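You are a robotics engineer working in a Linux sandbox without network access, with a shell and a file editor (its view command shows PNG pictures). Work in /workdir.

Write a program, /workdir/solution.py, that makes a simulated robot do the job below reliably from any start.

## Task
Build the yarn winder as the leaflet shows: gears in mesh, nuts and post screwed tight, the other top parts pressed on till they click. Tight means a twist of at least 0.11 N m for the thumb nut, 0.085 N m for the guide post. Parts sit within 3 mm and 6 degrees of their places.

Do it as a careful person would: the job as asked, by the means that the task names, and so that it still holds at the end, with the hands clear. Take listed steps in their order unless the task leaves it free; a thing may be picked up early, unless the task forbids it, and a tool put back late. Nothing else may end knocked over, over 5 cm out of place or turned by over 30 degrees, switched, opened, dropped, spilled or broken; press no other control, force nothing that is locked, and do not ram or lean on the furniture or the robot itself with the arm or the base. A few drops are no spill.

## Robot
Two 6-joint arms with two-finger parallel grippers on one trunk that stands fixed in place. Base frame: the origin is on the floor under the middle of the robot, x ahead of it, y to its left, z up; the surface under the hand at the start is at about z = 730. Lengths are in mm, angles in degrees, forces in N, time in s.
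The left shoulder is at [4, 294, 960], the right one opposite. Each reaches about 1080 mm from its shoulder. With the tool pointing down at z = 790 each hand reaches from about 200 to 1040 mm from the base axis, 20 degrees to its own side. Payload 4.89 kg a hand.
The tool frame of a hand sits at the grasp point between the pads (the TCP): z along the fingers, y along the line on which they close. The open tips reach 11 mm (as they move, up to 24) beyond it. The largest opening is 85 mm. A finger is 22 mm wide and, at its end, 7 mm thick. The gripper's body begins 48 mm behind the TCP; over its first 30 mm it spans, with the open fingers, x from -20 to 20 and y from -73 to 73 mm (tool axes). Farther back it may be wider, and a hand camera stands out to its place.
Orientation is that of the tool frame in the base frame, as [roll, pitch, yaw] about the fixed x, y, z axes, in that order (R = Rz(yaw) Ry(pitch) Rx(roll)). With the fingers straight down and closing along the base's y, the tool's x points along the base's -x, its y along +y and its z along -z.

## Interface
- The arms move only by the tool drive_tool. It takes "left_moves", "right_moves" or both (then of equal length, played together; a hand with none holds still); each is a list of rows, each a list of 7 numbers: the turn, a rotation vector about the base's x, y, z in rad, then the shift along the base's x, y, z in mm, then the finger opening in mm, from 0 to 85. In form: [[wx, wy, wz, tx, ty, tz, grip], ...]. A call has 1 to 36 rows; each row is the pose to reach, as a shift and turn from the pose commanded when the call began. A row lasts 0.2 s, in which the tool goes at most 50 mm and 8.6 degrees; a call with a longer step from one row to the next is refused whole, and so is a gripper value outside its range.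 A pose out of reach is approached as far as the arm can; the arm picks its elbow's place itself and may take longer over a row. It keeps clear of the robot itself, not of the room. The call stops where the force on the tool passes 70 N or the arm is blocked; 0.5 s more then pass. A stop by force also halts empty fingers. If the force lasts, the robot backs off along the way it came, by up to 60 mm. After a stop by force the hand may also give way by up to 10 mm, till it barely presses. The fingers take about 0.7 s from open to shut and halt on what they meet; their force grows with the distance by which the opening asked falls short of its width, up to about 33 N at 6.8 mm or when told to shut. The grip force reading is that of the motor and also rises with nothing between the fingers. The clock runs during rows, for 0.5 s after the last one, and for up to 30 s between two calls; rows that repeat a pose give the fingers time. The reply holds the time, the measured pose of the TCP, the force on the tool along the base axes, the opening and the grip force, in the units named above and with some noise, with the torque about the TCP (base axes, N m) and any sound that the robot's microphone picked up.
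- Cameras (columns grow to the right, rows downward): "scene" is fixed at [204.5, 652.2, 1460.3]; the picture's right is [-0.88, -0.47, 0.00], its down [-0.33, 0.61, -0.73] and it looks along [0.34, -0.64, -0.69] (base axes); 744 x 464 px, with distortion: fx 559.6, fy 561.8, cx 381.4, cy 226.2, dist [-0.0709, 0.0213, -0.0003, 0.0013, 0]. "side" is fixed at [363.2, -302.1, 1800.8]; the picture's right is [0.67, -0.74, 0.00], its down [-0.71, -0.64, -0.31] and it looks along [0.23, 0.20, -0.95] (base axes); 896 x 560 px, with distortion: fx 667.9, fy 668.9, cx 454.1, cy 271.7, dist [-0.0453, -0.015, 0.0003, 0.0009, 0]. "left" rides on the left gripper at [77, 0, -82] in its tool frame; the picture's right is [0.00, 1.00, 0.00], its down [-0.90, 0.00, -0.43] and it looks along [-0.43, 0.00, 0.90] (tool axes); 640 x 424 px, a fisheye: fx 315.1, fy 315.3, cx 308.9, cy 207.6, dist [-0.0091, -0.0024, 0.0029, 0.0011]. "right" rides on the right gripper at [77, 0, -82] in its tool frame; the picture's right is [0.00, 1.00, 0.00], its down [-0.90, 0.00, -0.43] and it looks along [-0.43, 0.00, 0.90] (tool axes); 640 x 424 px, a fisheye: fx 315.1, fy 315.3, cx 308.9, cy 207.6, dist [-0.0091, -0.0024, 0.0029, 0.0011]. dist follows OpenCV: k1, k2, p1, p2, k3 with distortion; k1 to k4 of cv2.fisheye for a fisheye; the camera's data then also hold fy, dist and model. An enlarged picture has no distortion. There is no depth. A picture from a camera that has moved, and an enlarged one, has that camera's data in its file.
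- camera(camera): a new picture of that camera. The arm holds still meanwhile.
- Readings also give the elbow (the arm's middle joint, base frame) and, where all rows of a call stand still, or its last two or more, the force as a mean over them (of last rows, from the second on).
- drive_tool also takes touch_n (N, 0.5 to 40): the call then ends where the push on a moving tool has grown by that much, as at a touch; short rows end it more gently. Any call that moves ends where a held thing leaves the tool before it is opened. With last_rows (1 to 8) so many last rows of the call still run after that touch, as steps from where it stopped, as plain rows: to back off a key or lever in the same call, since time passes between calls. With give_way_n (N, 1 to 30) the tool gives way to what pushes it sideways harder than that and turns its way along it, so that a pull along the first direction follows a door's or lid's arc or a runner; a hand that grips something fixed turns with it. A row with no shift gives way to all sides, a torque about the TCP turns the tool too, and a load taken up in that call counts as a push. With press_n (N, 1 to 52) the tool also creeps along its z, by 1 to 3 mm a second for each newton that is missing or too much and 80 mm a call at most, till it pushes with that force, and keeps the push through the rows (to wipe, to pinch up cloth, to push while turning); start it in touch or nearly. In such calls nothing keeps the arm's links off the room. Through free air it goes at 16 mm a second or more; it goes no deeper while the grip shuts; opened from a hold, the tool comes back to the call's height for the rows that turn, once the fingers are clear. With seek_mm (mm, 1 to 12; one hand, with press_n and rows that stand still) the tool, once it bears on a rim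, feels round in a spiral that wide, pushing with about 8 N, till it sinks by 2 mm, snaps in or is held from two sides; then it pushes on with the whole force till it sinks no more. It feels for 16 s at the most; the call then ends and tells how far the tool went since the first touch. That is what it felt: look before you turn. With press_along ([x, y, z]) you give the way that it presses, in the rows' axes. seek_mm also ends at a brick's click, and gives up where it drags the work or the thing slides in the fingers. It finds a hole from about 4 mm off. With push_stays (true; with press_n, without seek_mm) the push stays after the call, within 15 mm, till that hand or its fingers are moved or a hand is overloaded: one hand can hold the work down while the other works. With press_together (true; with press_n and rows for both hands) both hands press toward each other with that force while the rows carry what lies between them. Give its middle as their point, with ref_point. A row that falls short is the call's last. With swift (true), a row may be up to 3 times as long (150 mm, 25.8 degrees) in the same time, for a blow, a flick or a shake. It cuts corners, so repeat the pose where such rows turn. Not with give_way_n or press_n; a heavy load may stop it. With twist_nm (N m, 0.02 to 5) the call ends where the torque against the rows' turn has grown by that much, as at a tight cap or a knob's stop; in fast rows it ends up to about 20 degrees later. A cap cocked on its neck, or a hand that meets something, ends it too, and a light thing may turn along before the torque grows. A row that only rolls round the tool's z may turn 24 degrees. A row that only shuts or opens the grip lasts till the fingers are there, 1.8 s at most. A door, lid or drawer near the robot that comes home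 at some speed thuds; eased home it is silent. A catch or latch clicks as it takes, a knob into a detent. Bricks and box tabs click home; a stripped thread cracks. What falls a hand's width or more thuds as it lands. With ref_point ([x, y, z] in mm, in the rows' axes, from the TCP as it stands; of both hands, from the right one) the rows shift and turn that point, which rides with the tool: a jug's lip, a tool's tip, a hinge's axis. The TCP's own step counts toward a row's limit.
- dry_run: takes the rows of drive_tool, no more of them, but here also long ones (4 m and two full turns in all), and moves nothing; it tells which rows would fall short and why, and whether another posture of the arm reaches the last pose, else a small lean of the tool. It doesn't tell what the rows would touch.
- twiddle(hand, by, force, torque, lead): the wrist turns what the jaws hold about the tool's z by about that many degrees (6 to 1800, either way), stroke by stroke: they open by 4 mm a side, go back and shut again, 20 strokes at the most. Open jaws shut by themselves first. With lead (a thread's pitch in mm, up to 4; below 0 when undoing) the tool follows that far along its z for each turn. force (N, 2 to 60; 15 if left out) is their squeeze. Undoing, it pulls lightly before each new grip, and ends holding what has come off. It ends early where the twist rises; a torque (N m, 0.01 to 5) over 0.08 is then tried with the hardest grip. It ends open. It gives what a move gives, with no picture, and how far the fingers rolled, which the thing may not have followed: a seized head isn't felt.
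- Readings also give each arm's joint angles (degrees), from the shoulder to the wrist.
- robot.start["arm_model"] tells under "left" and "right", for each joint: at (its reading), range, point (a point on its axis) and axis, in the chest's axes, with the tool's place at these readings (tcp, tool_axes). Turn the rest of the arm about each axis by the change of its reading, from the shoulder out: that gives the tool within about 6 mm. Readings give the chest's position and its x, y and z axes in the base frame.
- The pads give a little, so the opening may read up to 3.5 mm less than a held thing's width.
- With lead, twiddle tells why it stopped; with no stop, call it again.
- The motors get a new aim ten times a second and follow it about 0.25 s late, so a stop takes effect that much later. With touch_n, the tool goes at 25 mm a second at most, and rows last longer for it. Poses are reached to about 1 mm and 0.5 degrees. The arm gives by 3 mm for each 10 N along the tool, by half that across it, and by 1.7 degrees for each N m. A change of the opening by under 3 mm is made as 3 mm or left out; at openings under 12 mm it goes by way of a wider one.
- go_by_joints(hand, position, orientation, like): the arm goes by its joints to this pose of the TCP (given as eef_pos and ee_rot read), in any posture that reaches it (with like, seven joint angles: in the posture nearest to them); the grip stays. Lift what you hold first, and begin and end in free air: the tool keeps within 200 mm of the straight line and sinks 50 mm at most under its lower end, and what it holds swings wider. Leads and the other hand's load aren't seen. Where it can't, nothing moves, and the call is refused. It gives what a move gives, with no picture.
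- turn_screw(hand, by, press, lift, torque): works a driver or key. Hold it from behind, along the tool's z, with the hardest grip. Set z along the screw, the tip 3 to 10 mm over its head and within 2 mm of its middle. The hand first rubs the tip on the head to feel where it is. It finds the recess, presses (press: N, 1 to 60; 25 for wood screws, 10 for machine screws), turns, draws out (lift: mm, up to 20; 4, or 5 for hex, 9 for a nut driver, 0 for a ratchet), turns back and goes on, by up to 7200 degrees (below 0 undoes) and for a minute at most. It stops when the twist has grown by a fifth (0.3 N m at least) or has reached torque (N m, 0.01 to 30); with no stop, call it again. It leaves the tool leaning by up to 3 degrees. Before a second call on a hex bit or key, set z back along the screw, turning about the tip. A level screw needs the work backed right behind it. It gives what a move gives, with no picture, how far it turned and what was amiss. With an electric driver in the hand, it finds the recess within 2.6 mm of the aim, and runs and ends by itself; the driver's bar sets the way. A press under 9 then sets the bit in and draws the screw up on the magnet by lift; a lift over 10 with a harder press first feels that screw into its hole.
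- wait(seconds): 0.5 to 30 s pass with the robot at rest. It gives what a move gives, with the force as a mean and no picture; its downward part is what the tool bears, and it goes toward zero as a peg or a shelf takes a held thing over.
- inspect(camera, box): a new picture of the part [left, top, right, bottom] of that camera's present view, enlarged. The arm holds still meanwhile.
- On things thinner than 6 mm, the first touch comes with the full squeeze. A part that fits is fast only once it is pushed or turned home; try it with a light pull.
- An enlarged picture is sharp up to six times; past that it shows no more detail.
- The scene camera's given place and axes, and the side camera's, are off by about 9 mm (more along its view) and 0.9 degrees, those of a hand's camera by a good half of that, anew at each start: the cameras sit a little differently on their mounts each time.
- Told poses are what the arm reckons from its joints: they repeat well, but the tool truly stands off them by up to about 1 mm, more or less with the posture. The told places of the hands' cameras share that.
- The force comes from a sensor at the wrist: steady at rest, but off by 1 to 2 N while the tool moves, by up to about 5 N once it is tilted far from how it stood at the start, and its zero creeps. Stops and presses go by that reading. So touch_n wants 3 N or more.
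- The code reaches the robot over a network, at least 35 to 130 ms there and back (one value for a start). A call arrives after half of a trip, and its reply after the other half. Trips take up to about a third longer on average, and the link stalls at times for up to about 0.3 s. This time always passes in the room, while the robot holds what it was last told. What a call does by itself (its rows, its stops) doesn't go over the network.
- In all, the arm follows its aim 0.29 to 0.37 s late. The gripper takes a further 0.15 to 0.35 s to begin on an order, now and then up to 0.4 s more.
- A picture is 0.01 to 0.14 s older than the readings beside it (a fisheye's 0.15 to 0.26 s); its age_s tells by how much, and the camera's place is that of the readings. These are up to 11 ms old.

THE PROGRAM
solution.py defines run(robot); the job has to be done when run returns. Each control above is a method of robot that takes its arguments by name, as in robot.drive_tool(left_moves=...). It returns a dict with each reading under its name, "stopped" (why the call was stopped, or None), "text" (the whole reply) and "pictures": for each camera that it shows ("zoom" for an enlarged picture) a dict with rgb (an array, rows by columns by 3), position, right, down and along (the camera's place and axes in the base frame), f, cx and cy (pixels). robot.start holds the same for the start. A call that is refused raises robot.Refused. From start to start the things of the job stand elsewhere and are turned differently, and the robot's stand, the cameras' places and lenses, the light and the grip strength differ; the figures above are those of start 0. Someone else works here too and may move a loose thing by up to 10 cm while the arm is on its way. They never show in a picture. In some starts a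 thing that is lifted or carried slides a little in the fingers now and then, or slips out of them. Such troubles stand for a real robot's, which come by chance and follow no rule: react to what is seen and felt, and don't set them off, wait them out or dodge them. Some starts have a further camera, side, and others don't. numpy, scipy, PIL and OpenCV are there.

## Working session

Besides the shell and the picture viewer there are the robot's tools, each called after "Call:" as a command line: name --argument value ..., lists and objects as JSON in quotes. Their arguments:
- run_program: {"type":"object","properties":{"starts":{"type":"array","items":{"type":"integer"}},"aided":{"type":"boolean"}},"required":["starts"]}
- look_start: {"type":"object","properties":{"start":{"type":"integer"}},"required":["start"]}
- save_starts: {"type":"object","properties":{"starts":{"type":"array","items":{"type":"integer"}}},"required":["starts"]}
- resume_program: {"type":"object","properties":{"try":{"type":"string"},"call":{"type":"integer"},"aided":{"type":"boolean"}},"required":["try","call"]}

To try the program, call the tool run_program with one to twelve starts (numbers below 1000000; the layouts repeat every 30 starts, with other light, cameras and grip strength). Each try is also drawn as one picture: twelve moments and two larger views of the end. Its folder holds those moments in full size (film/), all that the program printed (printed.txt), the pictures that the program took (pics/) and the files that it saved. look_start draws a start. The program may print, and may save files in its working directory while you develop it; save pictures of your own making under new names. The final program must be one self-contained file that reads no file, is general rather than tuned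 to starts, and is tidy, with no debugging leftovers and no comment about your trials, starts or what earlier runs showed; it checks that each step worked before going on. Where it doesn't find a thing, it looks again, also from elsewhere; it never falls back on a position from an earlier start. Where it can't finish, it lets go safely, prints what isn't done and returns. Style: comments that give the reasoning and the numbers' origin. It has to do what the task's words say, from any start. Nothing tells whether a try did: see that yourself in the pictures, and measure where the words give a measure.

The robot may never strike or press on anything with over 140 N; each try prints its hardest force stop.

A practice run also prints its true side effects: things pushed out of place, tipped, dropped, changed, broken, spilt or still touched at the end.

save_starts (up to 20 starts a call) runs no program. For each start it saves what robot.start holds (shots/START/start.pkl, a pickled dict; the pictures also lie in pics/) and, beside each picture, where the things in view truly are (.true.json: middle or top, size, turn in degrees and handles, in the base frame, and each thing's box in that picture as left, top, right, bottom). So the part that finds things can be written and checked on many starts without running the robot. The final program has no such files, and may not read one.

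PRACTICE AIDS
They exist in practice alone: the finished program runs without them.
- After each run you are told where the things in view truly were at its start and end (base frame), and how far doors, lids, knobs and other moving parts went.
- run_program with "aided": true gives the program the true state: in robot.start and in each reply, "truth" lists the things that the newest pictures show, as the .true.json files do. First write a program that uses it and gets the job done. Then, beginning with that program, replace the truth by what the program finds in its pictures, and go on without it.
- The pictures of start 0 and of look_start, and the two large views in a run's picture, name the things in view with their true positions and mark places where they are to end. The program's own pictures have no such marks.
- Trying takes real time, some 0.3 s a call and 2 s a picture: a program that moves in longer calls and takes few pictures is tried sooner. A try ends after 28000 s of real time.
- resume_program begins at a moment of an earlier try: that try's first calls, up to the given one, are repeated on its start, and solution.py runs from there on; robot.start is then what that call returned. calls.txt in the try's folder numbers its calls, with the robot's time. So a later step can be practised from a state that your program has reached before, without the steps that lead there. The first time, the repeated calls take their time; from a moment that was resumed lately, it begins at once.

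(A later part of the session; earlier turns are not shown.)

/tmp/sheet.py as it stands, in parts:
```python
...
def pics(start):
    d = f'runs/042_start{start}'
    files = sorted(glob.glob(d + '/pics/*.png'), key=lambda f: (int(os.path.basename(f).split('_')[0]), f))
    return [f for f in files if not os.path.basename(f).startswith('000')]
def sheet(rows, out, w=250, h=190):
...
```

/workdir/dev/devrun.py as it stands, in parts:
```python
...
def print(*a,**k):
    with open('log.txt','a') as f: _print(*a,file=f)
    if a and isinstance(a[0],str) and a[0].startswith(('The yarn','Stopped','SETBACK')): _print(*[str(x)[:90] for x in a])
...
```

Call:
run_program --starts '[122,123,124,125,126,127,128,129,130,131,132,141]'

```text
start 122: the program ran to its end; ended at 1430 s after 522 calls; force stops 0; side effects: none; picture: runs/057_start122/film.png
truly, at the start (base frame, mm): gear spacer middle [621.0, -365.0, 735.0], turned -56.0 degrees; gear spacer middle [593.0, -81.0, 735.0], turned -121.0 degrees; gear spacer middle [500.0, -440.0, 735.0], turned -37.0 degrees; large gear middle [655.0, -256.0, 745.0], turned -33.0 degrees; middle gear middle [937.0, -441.0, 741.0], turned -40.0 degrees; small gear middle [814.0, -257.0, 755.0], turned -26.0 degrees; thumb nut middle [759.0, -89.0, 736.0], turned -88.0 degrees; thumb nut middle [583.0, -18.0, 736.0], turned 58.0 degrees; thumb nut middle [829.0, 87.0, 736.0], turned 138.0 degrees; crank handle middle [964.0, -298.0, 741.0], turned 62.0 degrees; yarn platter middle [745.0, 207.0, 738.0], turned -9.0 degrees; winding cone middle [529.0, 119.0, 752.0], turned 47.0 degrees; tension spool middle [767.0, -401.0, 741.0], turned -110.0 degrees; guide post middle [604.0, 241.0, 740.0], turned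 35.0 degrees; guide eye middle [831.0, 315.0, 738.0], turned 134.0 degrees
truly, at the end (base frame, mm): gear spacer middle [670.0, -32.0, 755.0], turned -27.0 degrees; gear spacer middle [670.0, -105.0, 755.0], turned -106.0 degrees; gear spacer middle [670.0, 13.0, 755.0], turned -42.0 degrees; large gear middle [670.0, -105.0, 775.0], turned -91.0 degrees; middle gear middle [670.0, -32.0, 771.0], turned 58.0 degrees; small gear middle [670.0, 13.0, 785.0], turned 0.0 degrees; thumb nut middle [670.0, -105.0, 789.0], turned -28.0 degrees; thumb nut middle [670.0, -32.0, 789.0], turned 103.0 degrees; thumb nut middle [670.0, 14.0, 824.0], turned 108.0 degrees; crank handle middle [669.0, -136.0, 797.0], turned 33.0 degrees; yarn platter middle [670.0, 13.0, 808.0], turned -25.0 degrees; winding cone middle [670.0, 13.0, 850.0], turned -29.0 degrees; tension spool middle [705.0, 102.0, 765.0], turned -76.0 degrees; guide post middle [640.0, 102.0, 791.0], turned 61.0 degrees; guide eye middle [640.0, 102.0, 838.0], turned -90.0 degrees; braiding bobbin middle [605.0, 467.0, 748.0], turned -90.0 degrees
The yarn winder is built.

start 123: the program ran to its end; ended at 1705 s after 628 calls; force stops 0; side effects: none; picture: runs/057_start123/film.png
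truly, at the start (base frame, mm): gear spacer middle [845.0, -278.0, 735.0], turned 37.0 degrees; gear spacer middle [969.0, -419.0, 735.0], turned -105.0 degrees; gear spacer middle [619.0, -221.0, 735.0], turned 132.0 degrees; large gear middle [856.0, -366.0, 745.0], turned -14.0 degrees; middle gear middle [720.0, -552.0, 741.0], turned 143.0 degrees; small gear middle [662.0, -430.0, 755.0], turned 54.0 degrees; thumb nut middle [533.0, -19.0, 736.0], turned -92.0 degrees; thumb nut middle [932.0, 273.0, 736.0], turned 134.0 degrees; thumb nut middle [513.0, 103.0, 736.0], turned -29.0 degrees; crank handle middle [1070.0, -418.0, 741.0], turned 17.0 degrees; yarn platter middle [779.0, 207.0, 738.0], turned -46.0 degrees; winding cone middle [659.0, 24.0, 752.0], turned 156.0 degrees; tension spool middle [1006.0, -350.0, 741.0], turned 84.0 degrees; guide post middle [884.0, -98.0, 740.0], turned 115.0 degrees; guide eye middle [599.0, 96.0, 738.0], turned -8.0 degrees
truly, at the end (base frame, mm): gear spacer middle [770.0, -205.0, 755.0], turned 82.0 degrees; gear spacer middle [770.0, -86.0, 755.0], turned -102.0 degrees; gear spacer middle [770.0, -133.0, 755.0], turned 178.0 degrees; large gear middle [770.0, -205.0, 775.0], turned -88.0 degrees; middle gear middle [770.0, -132.0, 771.0], turned -102.0 degrees; small gear middle [770.0, -86.0, 785.0], turned 88.0 degrees; thumb nut middle [770.0, -132.0, 789.0], turned -61.0 degrees; thumb nut middle [770.0, -87.0, 824.0], turned 134.0 degrees; thumb nut middle [770.0, -205.0, 789.0], turned -13.0 degrees; crank handle middle [771.0, -236.0, 797.0], turned 86.0 degrees; yarn platter middle [770.0, -86.0, 808.0], turned -62.0 degrees; winding cone middle [770.0, -86.0, 850.0], turned 16.0 degrees; tension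 spool middle [805.0, 2.0, 765.0], turned -153.0 degrees; guide post middle [740.0, 2.0, 791.0], turned -68.0 degrees; guide eye middle [740.0, 2.0, 838.0], turned -90.0 degrees
The yarn winder is built.

start 124: the program ran to its end; ended at 1620 s after 605 calls; force stops 0; side effects: none; picture: runs/057_start124/film.png
truly, at the start (base frame, mm): gear spacer middle [749.0, -564.0, 735.0], turned -153.0 degrees; gear spacer middle [573.0, -449.0, 735.0], turned -159.0 degrees; gear spacer middle [730.0, -222.0, 735.0], turned 68.0 degrees; large gear middle [431.0, -222.0, 745.0], turned -99.0 degrees; middle gear middle [668.0, -444.0, 741.0], turned 32.0 degrees; small gear middle [821.0, -481.0, 755.0], turned -73.0 degrees; thumb nut middle [808.0, 140.0, 736.0], turned -80.0 degrees; thumb nut middle [746.0, -80.0, 736.0], turned -6.0 degrees; thumb nut middle [679.0, 45.0, 736.0], turned 51.0 degrees; crank handle middle [743.0, -340.0, 741.0], turned 86.0 degrees; yarn platter middle [501.0, -58.0, 738.0], turned 109.0 degrees; winding cone middle [878.0, 226.0, 752.0], turned -70.0 degrees; tension spool middle [359.0, -369.0, 741.0], turned -96.0 degrees; guide post middle [751.0, 59.0, 740.0], turned -141.0 degrees; guide eye middle [481.0, 293.0, 738.0], turned -108.0 degrees; braiding bobbin middle [555.0, 367.0, 748.0], turned -90.0 degrees
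truly, at the end (base frame, mm): gear spacer middle [620.0, -87.0, 755.0], turned -155.0 degrees; gear spacer middle [620.0, -132.0, 755.0], turned -130.0 degrees; gear spacer middle [620.0, -205.0, 755.0], turned 85.0 degrees; large gear middle [620.0, -205.0, 775.0], turned -89.0 degrees; middle gear middle [620.0, -132.0, 771.0], turned 79.0 degrees; small gear middle [620.0, -87.0, 785.0], turned -61.0 degrees; thumb nut middle [620.0, -87.0, 824.0], turned -50.0 degrees; thumb nut middle [620.0, -132.0, 789.0], turned 24.0 degrees; thumb nut middle [620.0, -205.0, 789.0], turned 36.0 degrees; crank handle middle [621.0, -236.0, 797.0], turned 102.0 degrees; yarn platter middle [620.0, -87.0, 808.0], turned 114.0 degrees; winding cone middle [620.0, -87.0, 850.0], turned 83.0 degrees; tension spool middle [655.0, 2.0, 765.0], turned -12.0 degrees; guide post middle [590.0, 2.0, 791.0], turned 57.0 degrees; guide eye middle [590.0, 2.0, 838.0], turned 89.0 degrees; braiding bobbin middle [555.0, 367.0, 748.0], turned -90.0 degrees
The yarn winder is built.

start 125: the program ran to its end; ended at 1579 s after 593 calls; force stops 0; side effects: none; picture: runs/057_start125/film.png
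truly, at the start (base frame, mm): gear spacer middle [448.0, -219.0, 735.0], turned -32.0 degrees; gear spacer middle [780.0, -346.0, 735.0], turned -63.0 degrees; gear spacer middle [585.0, -182.0, 735.0], turned 84.0 degrees; large gear middle [680.0, -320.0, 745.0], turned -74.0 degrees; middle gear middle [814.0, -509.0, 741.0], turned -138.0 degrees; small gear middle [795.0, -252.0, 755.0], turned 142.0 degrees; thumb nut middle [595.0, 358.0, 736.0], turned -47.0 degrees; thumb nut middle [469.0, 130.0, 736.0], turned 120.0 degrees; thumb nut middle [849.0, 55.0, 736.0], turned 168.0 degrees; crank handle middle [851.0, -95.0, 741.0], turned 27.0 degrees; yarn platter middle [872.0, 343.0, 738.0], turned -76.0 degrees; winding cone middle [630.0, 187.0, 752.0], turned 76.0 degrees; tension spool middle [865.0, -384.0, 741.0], turned 104.0 degrees; guide post middle [849.0, 232.0, 740.0], turned 113.0 degrees; guide eye middle [520.0, 69.0, 738.0], turned 25.0 degrees; braiding bobbin middle [655.0, 417.0, 748.0], turned -90.0 degrees
truly, at the end (base frame, mm): gear spacer middle [720.0, -37.0, 755.0], turned -36.0 degrees; gear spacer middle [720.0, -83.0, 755.0], turned -31.0 degrees; gear spacer middle [720.0, -155.0, 755.0], turned 85.0 degrees; large gear middle [720.0, -155.0, 775.0], turned -89.0 degrees; middle gear middle [720.0, -82.0, 771.0], turned -122.0 degrees; small gear middle [720.0, -37.0, 785.0], turned -120.0 degrees; thumb nut middle [720.0, -37.0, 824.0], turned -76.0 degrees; thumb nut middle [720.0, -155.0, 789.0], turned 89.0 degrees; thumb nut middle [720.0, -82.0, 789.0], turned 122.0 degrees; crank handle middle [720.0, -186.0, 797.0], turned 155.0 degrees; yarn platter middle [720.0, -37.0, 808.0], turned -76.0 degrees; winding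 cone middle [720.0, -37.0, 850.0], turned -61.0 degrees; tension spool middle [755.0, 52.0, 765.0], turned 1.0 degrees; guide post middle [690.0, 52.0, 791.0], turned 61.0 degrees; guide eye middle [690.0, 52.0, 838.0], turned -89.0 degrees; braiding bobbin middle [655.0, 417.0, 748.0], turned -90.0 degrees
The yarn winder is built.

start 126: the program ran to its end; ended at 1623 s after 579 calls; force stops 0; side effects: none; picture: runs/057_start126/film.png
truly, at the start (base frame, mm): gear spacer middle [701.0, -277.0, 735.0], turned -134.0 degrees; gear spacer middle [715.0, -160.0, 735.0], turned 70.0 degrees; gear spacer middle [604.0, -565.0, 735.0], turned -48.0 degrees; large gear middle [429.0, -352.0, 745.0], turned 61.0 degrees; middle gear middle [803.0, -468.0, 741.0], turned -46.0 degrees; small gear middle [534.0, -207.0, 755.0], turned 65.0 degrees; thumb nut middle [543.0, -109.0, 736.0], turned 129.0 degrees; thumb nut middle [638.0, 226.0, 736.0], turned -175.0 degrees; thumb nut middle [417.0, 265.0, 736.0], turned 175.0 degrees; crank handle middle [431.0, -244.0, 741.0], turned -46.0 degrees; yarn platter middle [708.0, 72.0, 738.0], turned 46.0 degrees; winding cone middle [726.0, -57.0, 752.0], turned 0.0 degrees; tension spool middle [767.0, -386.0, 741.0], turned 125.0 degrees; guide post middle [851.0, 237.0, 740.0], turned -10.0 degrees; guide eye middle [430.0, 157.0, 738.0], turned 18.0 degrees
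truly, at the end (base frame, mm): gear spacer middle [620.0, -132.0, 755.0], turned -60.0 degrees; gear spacer middle [620.0, -205.0, 755.0], turned 71.0 degrees; gear spacer middle [620.0, -87.0, 755.0], turned 45.0 degrees; large gear middle [620.0, -205.0, 775.0], turned -90.0 degrees; middle gear middle [620.0, -132.0, 771.0], turned 0.0 degrees; small gear middle [620.0, -86.0, 785.0], turned 120.0 degrees; thumb nut middle [620.0, -132.0, 790.0], turned 155.0 degrees; thumb nut middle [620.0, -205.0, 790.0], turned 141.0 degrees; thumb nut middle [620.0, -87.0, 824.0], turned 177.0 degrees; crank handle middle [620.0, -236.0, 797.0], turned 24.0 degrees; yarn platter middle [620.0, -86.0, 808.0], turned 1.0 degrees; winding cone middle [620.0, -86.0, 850.0], turned 1.0 degrees; tension spool middle [655.0, 2.0, 765.0], turned -76.0 degrees; guide post middle [590.0, 2.0, 791.0], turned 42.0 degrees; guide eye middle [590.0, 2.0, 838.0], turned 90.0 degrees; braiding bobbin middle [555.0, 433.0, 748.0], turned -90.0 degrees
The yarn winder is built.

start 127: the program ran to its end; ended at 1433 s after 524 calls; force stops 0; side effects: none; picture: runs/057_start127/film.png
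truly, at the start (base frame, mm): gear spacer middle [570.0, -319.0, 735.0], turned 38.0 degrees; gear spacer middle [527.0, -182.0, 735.0], turned 154.0 degrees; gear spacer middle [549.0, -475.0, 735.0], turned -138.0 degrees; large gear middle [736.0, -220.0, 745.0], turned 165.0 degrees; middle gear middle [422.0, -480.0, 741.0], turned -1.0 degrees; small gear middle [743.0, -394.0, 755.0], turned -44.0 degrees; thumb nut middle [690.0, 205.0, 736.0], turned -15.0 degrees; thumb nut middle [374.0, 57.0, 736.0], turned -129.0 degrees; thumb nut middle [491.0, 0.0, 736.0], turned 133.0 degrees; crank handle middle [398.0, -329.0, 741.0], turned 71.0 degrees; yarn platter middle [682.0, 117.0, 738.0], turned 15.0 degrees; winding cone middle [424.0, 236.0, 752.0], turned -169.0 degrees; tension spool middle [870.0, -417.0, 741.0], turned -86.0 degrees; guide post middle [466.0, 109.0, 740.0], turned -41.0 degrees; guide eye middle [768.0, -17.0, 738.0], turned 73.0 degrees; braiding bobbin middle [555.0, 367.0, 748.0], turned -90.0 degrees
truly, at the end (base frame, mm): gear spacer middle [620.0, -132.0, 755.0], turned 83.0 degrees; gear spacer middle [620.0, -205.0, 755.0], turned 168.0 degrees; gear spacer middle [620.0, -86.0, 755.0], turned -134.0 degrees; large gear middle [620.0, -205.0, 775.0], turned -89.0 degrees; middle gear middle [620.0, -132.0, 771.0], turned 60.0 degrees; small gear middle [620.0, -86.0, 785.0], turned 0.0 degrees; thumb nut middle [620.0, -86.0, 824.0], turned -15.0 degrees; thumb nut middle [620.0, -205.0, 789.0], turned -167.0 degrees; thumb nut middle [620.0, -132.0, 789.0], turned 133.0 degrees; crank handle middle [620.0, -236.0, 797.0], turned 144.0 degrees; yarn platter middle [620.0, -86.0, 808.0], turned 15.0 degrees; winding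 cone middle [620.0, -86.0, 850.0], turned 15.0 degrees; tension spool middle [655.0, 2.0, 765.0], turned -76.0 degrees; guide post middle [590.0, 2.0, 791.0], turned 31.0 degrees; guide eye middle [590.0, 2.0, 838.0], turned 91.0 degrees; braiding bobbin middle [555.0, 367.0, 748.0], turned -90.0 degrees
The yarn winder is built.

start 128: the program ran to its end; ended at 1850 s after 733 calls; force stops 0; side effects: none; picture: runs/057_start128/film.png
truly, at the start (base frame, mm): gear spacer middle [880.0, -310.0, 735.0], turned -94.0 degrees; gear spacer middle [877.0, -444.0, 735.0], turned 27.0 degrees; gear spacer middle [846.0, -374.0, 735.0], turned -13.0 degrees; large gear middle [647.0, -287.0, 745.0], turned -174.0 degrees; middle gear middle [581.0, -413.0, 741.0], turned 62.0 degrees; small gear middle [404.0, -168.0, 755.0], turned -91.0 degrees; thumb nut middle [629.0, 325.0, 736.0], turned -38.0 degrees; thumb nut middle [555.0, 31.0, 736.0], turned 73.0 degrees; thumb nut middle [747.0, 363.0, 736.0], turned 18.0 degrees; crank handle middle [536.0, -28.0, 741.0], turned -129.0 degrees; yarn platter middle [667.0, 218.0, 738.0], turned -91.0 degrees; winding cone middle [469.0, 114.0, 752.0], turned 128.0 degrees; tension spool middle [762.0, -144.0, 741.0], turned 68.0 degrees; guide post middle [773.0, 129.0, 740.0], turned -98.0 degrees; guide eye middle [898.0, 311.0, 738.0], turned -144.0 degrees; braiding bobbin middle [605.0, 467.0, 748.0], turned -90.0 degrees
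truly, at the end (base frame, mm): gear spacer middle [670.0, -105.0, 755.0], turned -4.0 degrees; gear spacer middle [670.0, 13.0, 755.0], turned 27.0 degrees; gear spacer middle [670.0, -32.0, 755.0], turned 16.0 degrees; large gear middle [670.0, -105.0, 775.0], turned -90.0 degrees; middle gear middle [670.0, -32.0, 771.0], turned 118.0 degrees; small gear middle [670.0, 13.0, 785.0], turned -89.0 degrees; thumb nut middle [670.0, -105.0, 789.0], turned -97.0 degrees; thumb nut middle [670.0, -32.0, 789.0], turned 71.0 degrees; thumb nut middle [670.0, 13.0, 824.0], turned 18.0 degrees; crank handle middle [670.0, -136.0, 797.0], turned 120.0 degrees; yarn platter middle [670.0, 13.0, 808.0], turned -91.0 degrees; winding cone middle [670.0, 13.0, 850.0], turned -59.0 degrees; tension spool middle [705.0, 102.0, 765.0], turned -104.0 degrees; guide post middle [640.0, 102.0, 791.0], turned -152.0 degrees; guide eye middle [640.0, 102.0, 838.0], turned -89.0 degrees; braiding bobbin middle [605.0, 467.0, 748.0], turned -90.0 degrees
The yarn winder is built.

start 129: the program ran to its end; ended at 1621 s after 636 calls; force stops 0; side effects: none; picture: runs/057_start129/film.png
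truly, at the start (base frame, mm): gear spacer middle [658.0, -305.0, 735.0], turned -1.0 degrees; gear spacer middle [678.0, -226.0, 735.0], turned -15.0 degrees; gear spacer middle [461.0, -220.0, 735.0], turned -94.0 degrees; large gear middle [529.0, -123.0, 745.0], turned -100.0 degrees; middle gear middle [560.0, -353.0, 741.0], turned 64.0 degrees; small gear middle [875.0, -309.0, 755.0], turned 107.0 degrees; thumb nut middle [882.0, 368.0, 736.0], turned 30.0 degrees; thumb nut middle [549.0, 21.0, 736.0], turned 91.0 degrees; thumb nut middle [725.0, 144.0, 736.0], turned -56.0 degrees; crank handle middle [548.0, -470.0, 741.0], turned 55.0 degrees; yarn platter middle [588.0, 258.0, 738.0], turned -59.0 degrees; winding cone middle [461.0, 92.0, 752.0], turned 176.0 degrees; tension spool middle [761.0, -85.0, 741.0], turned 149.0 degrees; guide post middle [941.0, 316.0, 740.0], turned -14.0 degrees; guide eye middle [756.0, 218.0, 738.0], turned -87.0 degrees; braiding bobbin middle [605.0, 467.0, 748.0], turned -90.0 degrees
truly, at the end (base frame, mm): gear spacer middle [670.0, -32.0, 755.0], turned 28.0 degrees; gear spacer middle [670.0, -105.0, 755.0], turned 1.0 degrees; gear spacer middle [670.0, 14.0, 755.0], turned -90.0 degrees; large gear middle [670.0, -105.0, 775.0], turned -89.0 degrees; middle gear middle [670.0, -32.0, 771.0], turned 140.0 degrees; small gear middle [670.0, 14.0, 785.0], turned 120.0 degrees; thumb nut middle [670.0, 14.0, 824.0], turned 30.0 degrees; thumb nut middle [670.0, -32.0, 789.0], turned 89.0 degrees; thumb nut middle [670.0, -105.0, 789.0], turned -12.0 degrees; crank handle middle [670.0, -136.0, 797.0], turned 39.0 degrees; yarn platter middle [670.0, 14.0, 808.0], turned -89.0 degrees; winding cone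 middle [670.0, 14.0, 850.0], turned -30.0 degrees; tension spool middle [705.0, 102.0, 765.0], turned -164.0 degrees; guide post middle [640.0, 102.0, 791.0], turned -70.0 degrees; guide eye middle [640.0, 102.0, 838.0], turned 90.0 degrees; braiding bobbin middle [605.0, 467.0, 748.0], turned -90.0 degrees
The yarn winder is built.

start 130: the program ran to its end; ended at 1573 s after 597 calls; force stops 0; side effects: none; picture: runs/057_start130/film.png
truly, at the start (base frame, mm): gear spacer middle [855.0, -446.0, 735.0], turned -168.0 degrees; gear spacer middle [718.0, -504.0, 735.0], turned 84.0 degrees; gear spacer middle [575.0, -153.0, 735.0], turned -144.0 degrees; large gear middle [611.0, -333.0, 745.0], turned -161.0 degrees; middle gear middle [754.0, -438.0, 741.0], turned 13.0 degrees; small gear middle [911.0, -384.0, 755.0], turned -129.0 degrees; thumb nut middle [742.0, 43.0, 736.0], turned -177.0 degrees; thumb nut middle [807.0, 177.0, 736.0], turned 160.0 degrees; thumb nut middle [690.0, 295.0, 736.0], turned -63.0 degrees; crank handle middle [402.0, -379.0, 741.0], turned -178.0 degrees; yarn platter middle [522.0, -12.0, 738.0], turned 44.0 degrees; winding cone middle [737.0, 239.0, 752.0], turned -82.0 degrees; tension spool middle [800.0, -166.0, 741.0], turned 126.0 degrees; guide post middle [545.0, 152.0, 740.0], turned 134.0 degrees; guide eye middle [901.0, 162.0, 738.0], turned -6.0 degrees
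truly, at the end (base frame, mm): gear spacer middle [670.0, -132.0, 755.0], turned -123.0 degrees; gear spacer middle [670.0, -86.0, 755.0], turned 87.0 degrees; gear spacer middle [670.0, -205.0, 755.0], turned -143.0 degrees; large gear middle [670.0, -205.0, 775.0], turned -88.0 degrees; middle gear middle [670.0, -132.0, 771.0], turned 58.0 degrees; small gear middle [670.0, -86.0, 785.0], turned 1.0 degrees; thumb nut middle [670.0, -132.0, 789.0], turned 145.0 degrees; thumb nut middle [670.0, -205.0, 789.0], turned 121.0 degrees; thumb nut middle [670.0, -87.0, 824.0], turned -48.0 degrees; crank handle middle [671.0, -236.0, 797.0], turned -100.0 degrees; yarn platter middle [670.0, -86.0, 808.0], turned 45.0 degrees; winding cone middle [670.0, -86.0, 850.0], turned -17.0 degrees; tension spool middle [705.0, 2.0, 765.0], turned -11.0 degrees; guide post middle [640.0, 2.0, 791.0], turned -56.0 degrees; guide eye middle [640.0, 2.0, 838.0], turned 89.0 degrees; braiding bobbin middle [605.0, 367.0, 748.0], turned -90.0 degrees
The yarn winder is built.

start 131: the program ran to its end; ended at 1651 s after 634 calls; force stops 0; side effects: none; picture: runs/057_start131/film.png
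truly, at the start (base frame, mm): gear spacer middle [595.0, -156.0, 735.0], turned -117.0 degrees; gear spacer middle [912.0, -53.0, 735.0], turned -114.0 degrees; gear spacer middle [818.0, -213.0, 735.0], turned -156.0 degrees; large gear middle [735.0, -224.0, 745.0], turned 90.0 degrees; middle gear middle [878.0, -295.0, 741.0], turned 117.0 degrees; small gear middle [616.0, -374.0, 755.0], turned -163.0 degrees; thumb nut middle [743.0, 186.0, 736.0], turned 156.0 degrees; thumb nut middle [597.0, 2.0, 736.0], turned 12.0 degrees; thumb nut middle [588.0, 127.0, 736.0], turned -153.0 degrees; crank handle middle [829.0, -490.0, 741.0], turned -153.0 degrees; yarn platter middle [958.0, 283.0, 738.0], turned -119.0 degrees; winding cone middle [738.0, 385.0, 752.0], turned 171.0 degrees; tension spool middle [820.0, -415.0, 741.0], turned 72.0 degrees; guide post middle [870.0, 29.0, 740.0], turned -140.0 degrees; guide eye middle [610.0, 332.0, 738.0], turned -152.0 degrees
truly, at the end (base frame, mm): gear spacer middle [770.0, 14.0, 755.0], turned -120.0 degrees; gear spacer middle [770.0, -105.0, 755.0], turned -112.0 degrees; gear spacer middle [770.0, -32.0, 755.0], turned -111.0 degrees; large gear middle [770.0, -105.0, 775.0], turned -89.0 degrees; middle gear middle [770.0, -32.0, 771.0], turned 138.0 degrees; small gear middle [770.0, 14.0, 785.0], turned -150.0 degrees; thumb nut middle [770.0, -105.0, 789.0], turned -1.0 degrees; thumb nut middle [770.0, -32.0, 789.0], turned 27.0 degrees; thumb nut middle [770.0, 14.0, 824.0], turned -153.0 degrees; crank handle middle [771.0, -136.0, 797.0], turned 89.0 degrees; yarn platter middle [770.0, 14.0, 808.0], turned -164.0 degrees; winding cone middle [770.0, 14.0, 850.0], turned -54.0 degrees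; tension spool middle [805.0, 102.0, 765.0], turned -15.0 degrees; guide post middle [740.0, 102.0, 791.0], turned 54.0 degrees; guide eye middle [740.0, 102.0, 838.0], turned 89.0 degrees
The yarn winder is built.

start 132: the program ran to its end; ended at 1520 s after 558 calls; force stops 0; side effects: none; picture: runs/057_start132/film.png
truly, at the start (base frame, mm): gear spacer middle [595.0, -131.0, 735.0], turned -14.0 degrees; gear spacer middle [730.0, -435.0, 735.0], turned 28.0 degrees; gear spacer middle [637.0, -87.0, 735.0], turned 82.0 degrees; large gear middle [702.0, -264.0, 745.0], turned 175.0 degrees; middle gear middle [888.0, -423.0, 741.0], turned 109.0 degrees; small gear middle [784.0, -363.0, 755.0], turned 29.0 degrees; thumb nut middle [851.0, 262.0, 736.0], turned -74.0 degrees; thumb nut middle [509.0, 28.0, 736.0], turned -34.0 degrees; thumb nut middle [731.0, 171.0, 736.0], turned 34.0 degrees; crank handle middle [809.0, 57.0, 741.0], turned 118.0 degrees; yarn platter middle [829.0, -114.0, 738.0], turned -16.0 degrees; winding cone middle [683.0, 369.0, 752.0], turned 71.0 degrees; tension spool middle [464.0, -258.0, 741.0], turned -109.0 degrees; guide post middle [581.0, 291.0, 740.0], turned 179.0 degrees; guide eye middle [754.0, 383.0, 738.0], turned -177.0 degrees
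truly, at the end (base frame, mm): gear spacer middle [720.0, -32.0, 755.0], turned 16.0 degrees; gear spacer middle [720.0, 13.0, 755.0], turned 26.0 degrees; gear spacer middle [720.0, -105.0, 755.0], turned 97.0 degrees; large gear middle [720.0, -105.0, 775.0], turned -88.0 degrees; middle gear middle [720.0, -32.0, 771.0], turned 119.0 degrees; small gear middle [720.0, 14.0, 785.0], turned 59.0 degrees; thumb nut middle [720.0, 13.0, 824.0], turned -88.0 degrees; thumb nut middle [720.0, -105.0, 789.0], turned -63.0 degrees; thumb nut middle [720.0, -32.0, 789.0], turned 50.0 degrees; crank handle middle [721.0, -136.0, 797.0], turned 132.0 degrees; yarn platter middle [720.0, 14.0, 808.0], turned 14.0 degrees; winding cone middle [720.0, 14.0, 850.0], turned -55.0 degrees; tension spool middle [755.0, 102.0, 765.0], turned -90.0 degrees; guide post middle [690.0, 102.0, 791.0], turned 18.0 degrees; guide eye middle [690.0, 102.0, 838.0], turned -91.0 degrees; braiding bobbin middle [655.0, 467.0, 748.0], turned -90.0 degrees
The yarn winder is built.

start 141: the program ran to its end; ended at 1556 s after 585 calls; force stops 0; side effects: none; picture: runs/057_start141/film.png
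truly, at the start (base frame, mm): gear spacer middle [717.0, -253.0, 735.0], turned 10.0 degrees; gear spacer middle [811.0, -435.0, 735.0], turned -163.0 degrees; gear spacer middle [665.0, -222.0, 735.0], turned -174.0 degrees; large gear middle [552.0, -165.0, 745.0], turned 4.0 degrees; middle gear middle [704.0, -325.0, 741.0], turned 155.0 degrees; small gear middle [908.0, -397.0, 755.0], turned 173.0 degrees; thumb nut middle [918.0, -87.0, 736.0], turned 76.0 degrees; thumb nut middle [902.0, -7.0, 736.0], turned 115.0 degrees; thumb nut middle [861.0, 214.0, 736.0], turned -172.0 degrees; crank handle middle [789.0, -273.0, 741.0], turned 5.0 degrees; yarn platter middle [634.0, 241.0, 738.0], turned -11.0 degrees; winding cone middle [639.0, 56.0, 752.0], turned 79.0 degrees; tension spool middle [810.0, -204.0, 741.0], turned -7.0 degrees; guide post middle [956.0, 232.0, 740.0], turned 100.0 degrees; guide eye middle [818.0, 145.0, 738.0], turned -105.0 degrees
truly, at the end (base frame, mm): gear spacer middle [770.0, -32.0, 755.0], turned 9.0 degrees; gear spacer middle [770.0, 13.0, 755.0], turned -168.0 degrees; gear spacer middle [770.0, -105.0, 755.0], turned 141.0 degrees; large gear middle [770.0, -105.0, 775.0], turned -89.0 degrees; middle gear middle [770.0, -32.0, 771.0], turned -142.0 degrees; small gear middle [770.0, 13.0, 785.0], turned -180.0 degrees; thumb nut middle [770.0, -105.0, 789.0], turned 120.0 degrees; thumb nut middle [770.0, -32.0, 789.0], turned 146.0 degrees; thumb nut middle [770.0, 14.0, 824.0], turned -172.0 degrees; crank handle middle [770.0, -136.0, 797.0], turned 82.0 degrees; yarn platter middle [770.0, 13.0, 808.0], turned -71.0 degrees; winding cone middle [770.0, 13.0, 850.0], turned 76.0 degrees; tension spool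 middle [805.0, 102.0, 765.0], turned -136.0 degrees; guide post middle [740.0, 102.0, 791.0], turned -44.0 degrees; guide eye middle [740.0, 102.0, 838.0], turned 90.0 degrees
The yarn winder is built.
```

```bash
cd /workdir; ls runs/057_start128 | head -20; cat /tmp/seq.py; cat /tmp/sheet.py; python3 /tmp/seq.py 'runs/057_start*'; cat runs/057_start*/printed.txt | sort | uniq -c
```

```text
calls.txt
film
film.png
pics
printed.txt
solution.py
import glob, json, os, sys
import numpy as np
from PIL import Image, ImageDraw
for d in sorted(glob.glob('' + sys.argv[1] + '')):
    files = sorted(glob.glob(d + '/pics/*.json'), key=lambda f: (int(os.path.basename(f).split('_')[0]), f))
    rows = []
    for f in files:
        n, cam = os.path.basename(f)[:-5].split('_', 1)
        if int(n) == 0: continue
        j = json.load(open(f))
        rows.append((int(n), cam, j['position'], j['f'], f[:-5] + '.png'))
    s = ''
    for i, r in enumerate(rows):
        s += 'C' if r[1] != 'zoom' else ('b' if r[3] < 760 else '.')
    print(d[-3:], s)
import glob, json, os, sys
from PIL import Image, ImageDraw
def pics(start):
    d = f'runs/042_start{start}'
    files = sorted(glob.glob(d + '/pics/*.png'), key=lambda f: (int(os.path.basename(f).split('_')[0]), f))
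    return [f for f in files if not os.path.basename(f).startswith('000')]
def sheet(rows, out, w=250, h=190):
    cols = max(len(r[1]) for r in rows)
    im = Image.new('RGB', (cols * w, len(rows) * h))
    for y, (start, idx) in enumerate(rows):
        p = pics(start)
        for x, i in enumerate(idx):
            t = Image.open(p[i]).convert('RGB'); t.thumbnail((w, h))
            ImageDraw.Draw(t).text((3, 3), f'{start} #{i} {os.path.basename(p[i])[:-4]}', fill=(255, 0, 255))
            im.paste(t, (x * w, y * h))
    im.save(out)
if __name__ == '__main__':
    ev = []
    for s in (110, 111, 119, 121):
        p = pics(s)
        cs = [i for i, f in enumerate(p) if 'zoom' not in f]
        print(s, cs)
    sheet([(110, range(46, 53)), (110, range(55, 62)), (111, range(22, 29)), (119, range(33, 40)), (119, range(51, 58)), (119, range(69, 76))], '/tmp/s1.png')
    sheet([(121, range(22, 29)), (121, range(43, 50)), (121, range(94, 101)), (121, range(119, 126)), (117, range(33, 40)), (110, range(0, 14, 2))], '/tmp/s2.png')
    sheet([(111, range(100 + 8 * k, 108 + 8 * k)) for k in range(6)], '/tmp/s3.png', 220, 170)
    sheet([(111, range(148 + 8 * k, 156 + 8 * k)) for k in range(5)], '/tmp/s4.png', 220, 170)
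122 CbbbbbbbbCCCbbbbbbbbCCC..............................bbbb............bb........bb..bb...................bbb..bb................
123 CbbbbbbbbCCCbbbbbbbbCCC...........................bbbb............bb........bb..bb..bb.....................................bb..bb............
124 CbbbbbbbbCCCbbbbbbbbCCC..........................bbbb............bb........bb..bb..bb....................bbbbbbbbC...C..........bbb.bbC..bb............
125 CbbbbbbbbCCCbbbbbbbbCCC...........................bbbb............bb........bb..bb................................bbb..bb................
126 CbbbbbbbbCCCbbbbbbbbCCC..........................bbbb............bb........bb..bb..bb................................bbb..bb............
127 CbbbbbbbbCCCbbbbbbbbCCC.......................bbbb............bb........bb..bb.......................bbb..bb................
128 CbbbbbbbbCCCbbbbbbbbCCC..............................bbbb............bb........bbbbbbbb..bb..bb.................................bbbbbbbb...........C......bbb..bb................
129 CbbbbbbbbCCCbbbbbbbbCCC........................bb.............bb........bb..bb..bb.........................................bbb..bb................
130 CbbbbbbbbCCCbbbbbbbbCCC.......................bbbb............bb........bb..bb........................................bbb..bb............
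131 CbbbbbbbbCCCbbbbbbbbCCC...........................bb.............bb........bb..bb..bb................................bbb..bb..bb................
132 CbbbbbbbbCCCbbbbbbbbCCC..............................bbbb............bb........bb..bb.......................bbb.bbb..bb............
141 CbbbbbbbbCCCbbbbbbbbCCC.C..............................bbbb....................bb........bb..bb........................bb..bb............
     12 The yarn winder is built.
```

View /workdir/runs/057_start128/film.png

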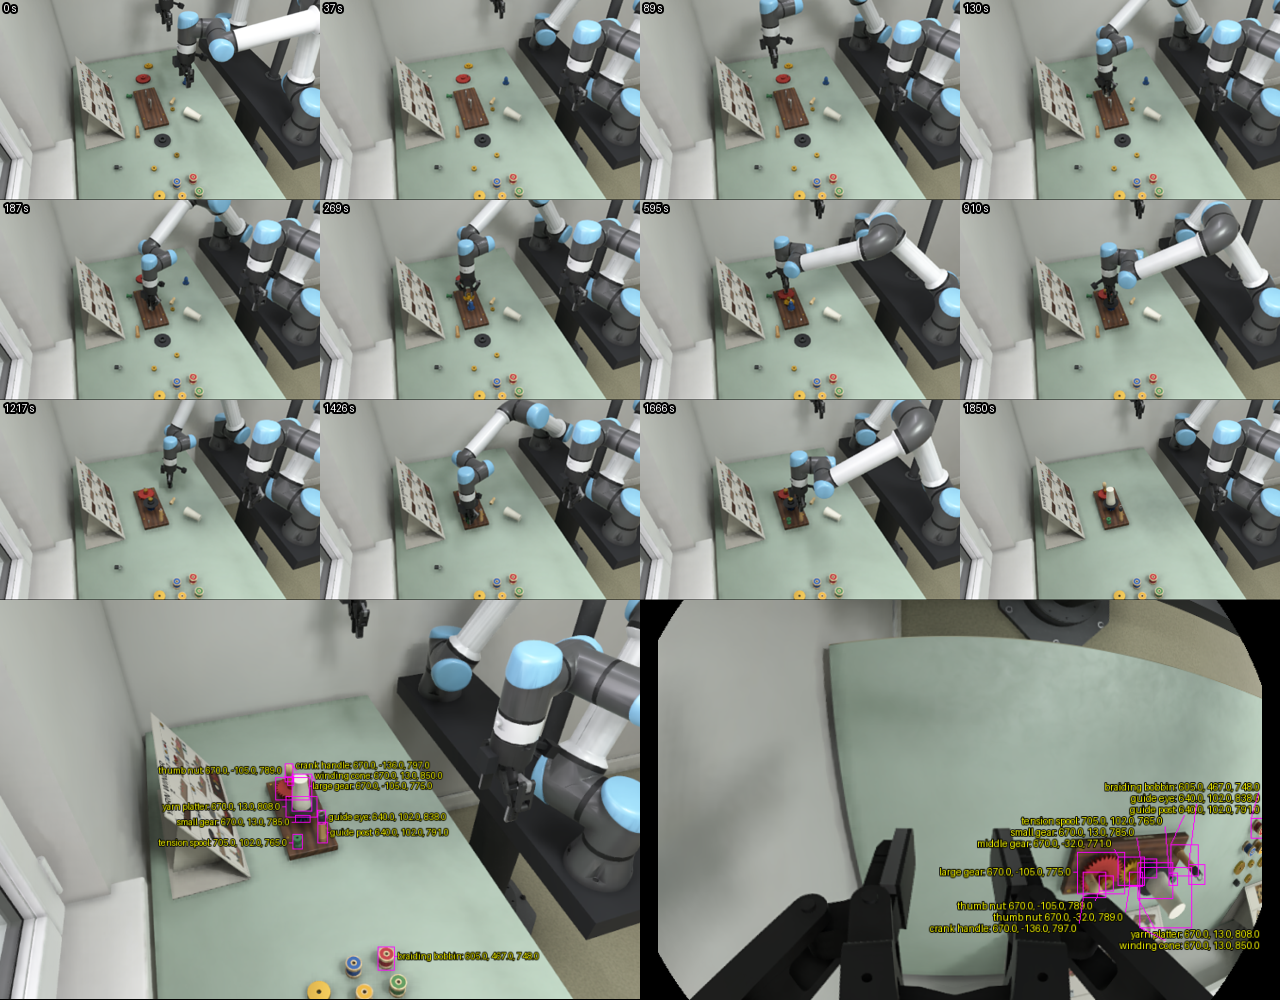

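```bash
cd /workdir && sed -e 's/042_start/057_start/' /tmp/sheet.py | sed '/^if __name__/,$d' > /tmp/sheet57.py && cat > /tmp/go57.py <<'E'
import sys; sys.path.insert(0,'/tmp')
from sheet57 import *
for s in (124,128,141,132,131,123):
    p=pics(s); print(s,[i for i,f in enumerate(p) if 'zoom' not in f])
sheet([(124,range(96+8*k,104+8*k)) for k in range(6)],'/tmp/s1.png',220,170)
sheet([(128,range(74,82)),(128,range(82,90)),(128,range(120,128)),(128,range(128,136)),(128,range(136,144)),(128,range(144,152))],'/tmp/s2.png',220,170)
sheet([(141,range(22,30)),(141,range(58,66)),(141,range(66,74)),(141,range(74,82)),(132,range(104,112)),(132,range(112,120))],'/tmp/s3.png',220,170)
E
python3 /tmp/go57.py; head -c 1500 runs/057_start124/calls.txt
```

```text
124 [0, 9, 10, 11, 20, 21, 22, 113, 117, 134]
128 [0, 9, 10, 11, 20, 21, 22, 147]
141 [0, 9, 10, 11, 20, 21, 22, 24]
132 [0, 9, 10, 11, 20, 21, 22]
131 [0, 9, 10, 11, 20, 21, 22]
123 [0, 9, 10, 11, 20, 21, 22]
1 0.1 s camera
2 2.3 s drive_tool
3 3.8 s drive_tool
4 3.9 s inspect
5 6.0 s drive_tool
6 6.1 s inspect
7 7.7 s drive_tool
8 7.7 s inspect
9 11.3 s drive_tool
10 11.3 s inspect
11 13.5 s drive_tool
12 13.6 s inspect
13 17.7 s drive_tool
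14 17.8 s inspect
15 21.9 s drive_tool
16 22.0 s inspect
17 24.4 s drive_tool
18 24.5 s inspect
19 29.7 s drive_tool
20 29.7 s camera
21 31.9 s drive_tool
22 31.9 s camera
23 34.1 s drive_tool
24 34.1 s camera
25 36.9 s drive_tool
26 39.9 s drive_tool
27 40.0 s inspect
28 42.1 s drive_tool
29 42.2 s inspect
30 43.8 s drive_tool
31 43.8 s inspect
32 47.4 s drive_tool
33 47.4 s inspect
34 49.6 s drive_tool
35 49.6 s inspect
36 53.8 s drive_tool
37 53.8 s inspect
38 58.0 s drive_tool
39 58.1 s inspect
40 60.2 s drive_tool
41 60.3 s inspect
42 65.6 s drive_tool
43 65.7 s camera
44 67.8 s drive_tool
45 67.9 s camera
46 70.2 s drive_tool
47 70.3 s camera
48 88.0 s drive_tool
49 90.2 s drive_tool
50 90.2 s inspect
51 91.6 s drive_tool
52 93.7 s drive_tool
53 96.1 s drive_tool
54 97.2 s drive_tool
55 97.2 s inspect
56 100.6 s drive_tool
57 100.7 s inspect
58 102.0 s drive_tool
59 105.7 s drive_tool
60 107.2 s drive_tool
61 108.5 s drive_tool
62 108.6 s inspect
63 110.7 s drive_tool
64 112.9 s drive_tool
65 112.9 s inspect
66 114.3 s drive_tool
67 116.4 s drive_tool
68 118.8 s drive_tool
69 119.9 s drive_tool
70 120.0 s inspect
71 125.0 s drive_tool
72 126.1 s drive_tool
73 126.2 s inspect
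74 127.5 s drive_tool
75 131.2 s drive_tool
76 132.8 s drive_to
```

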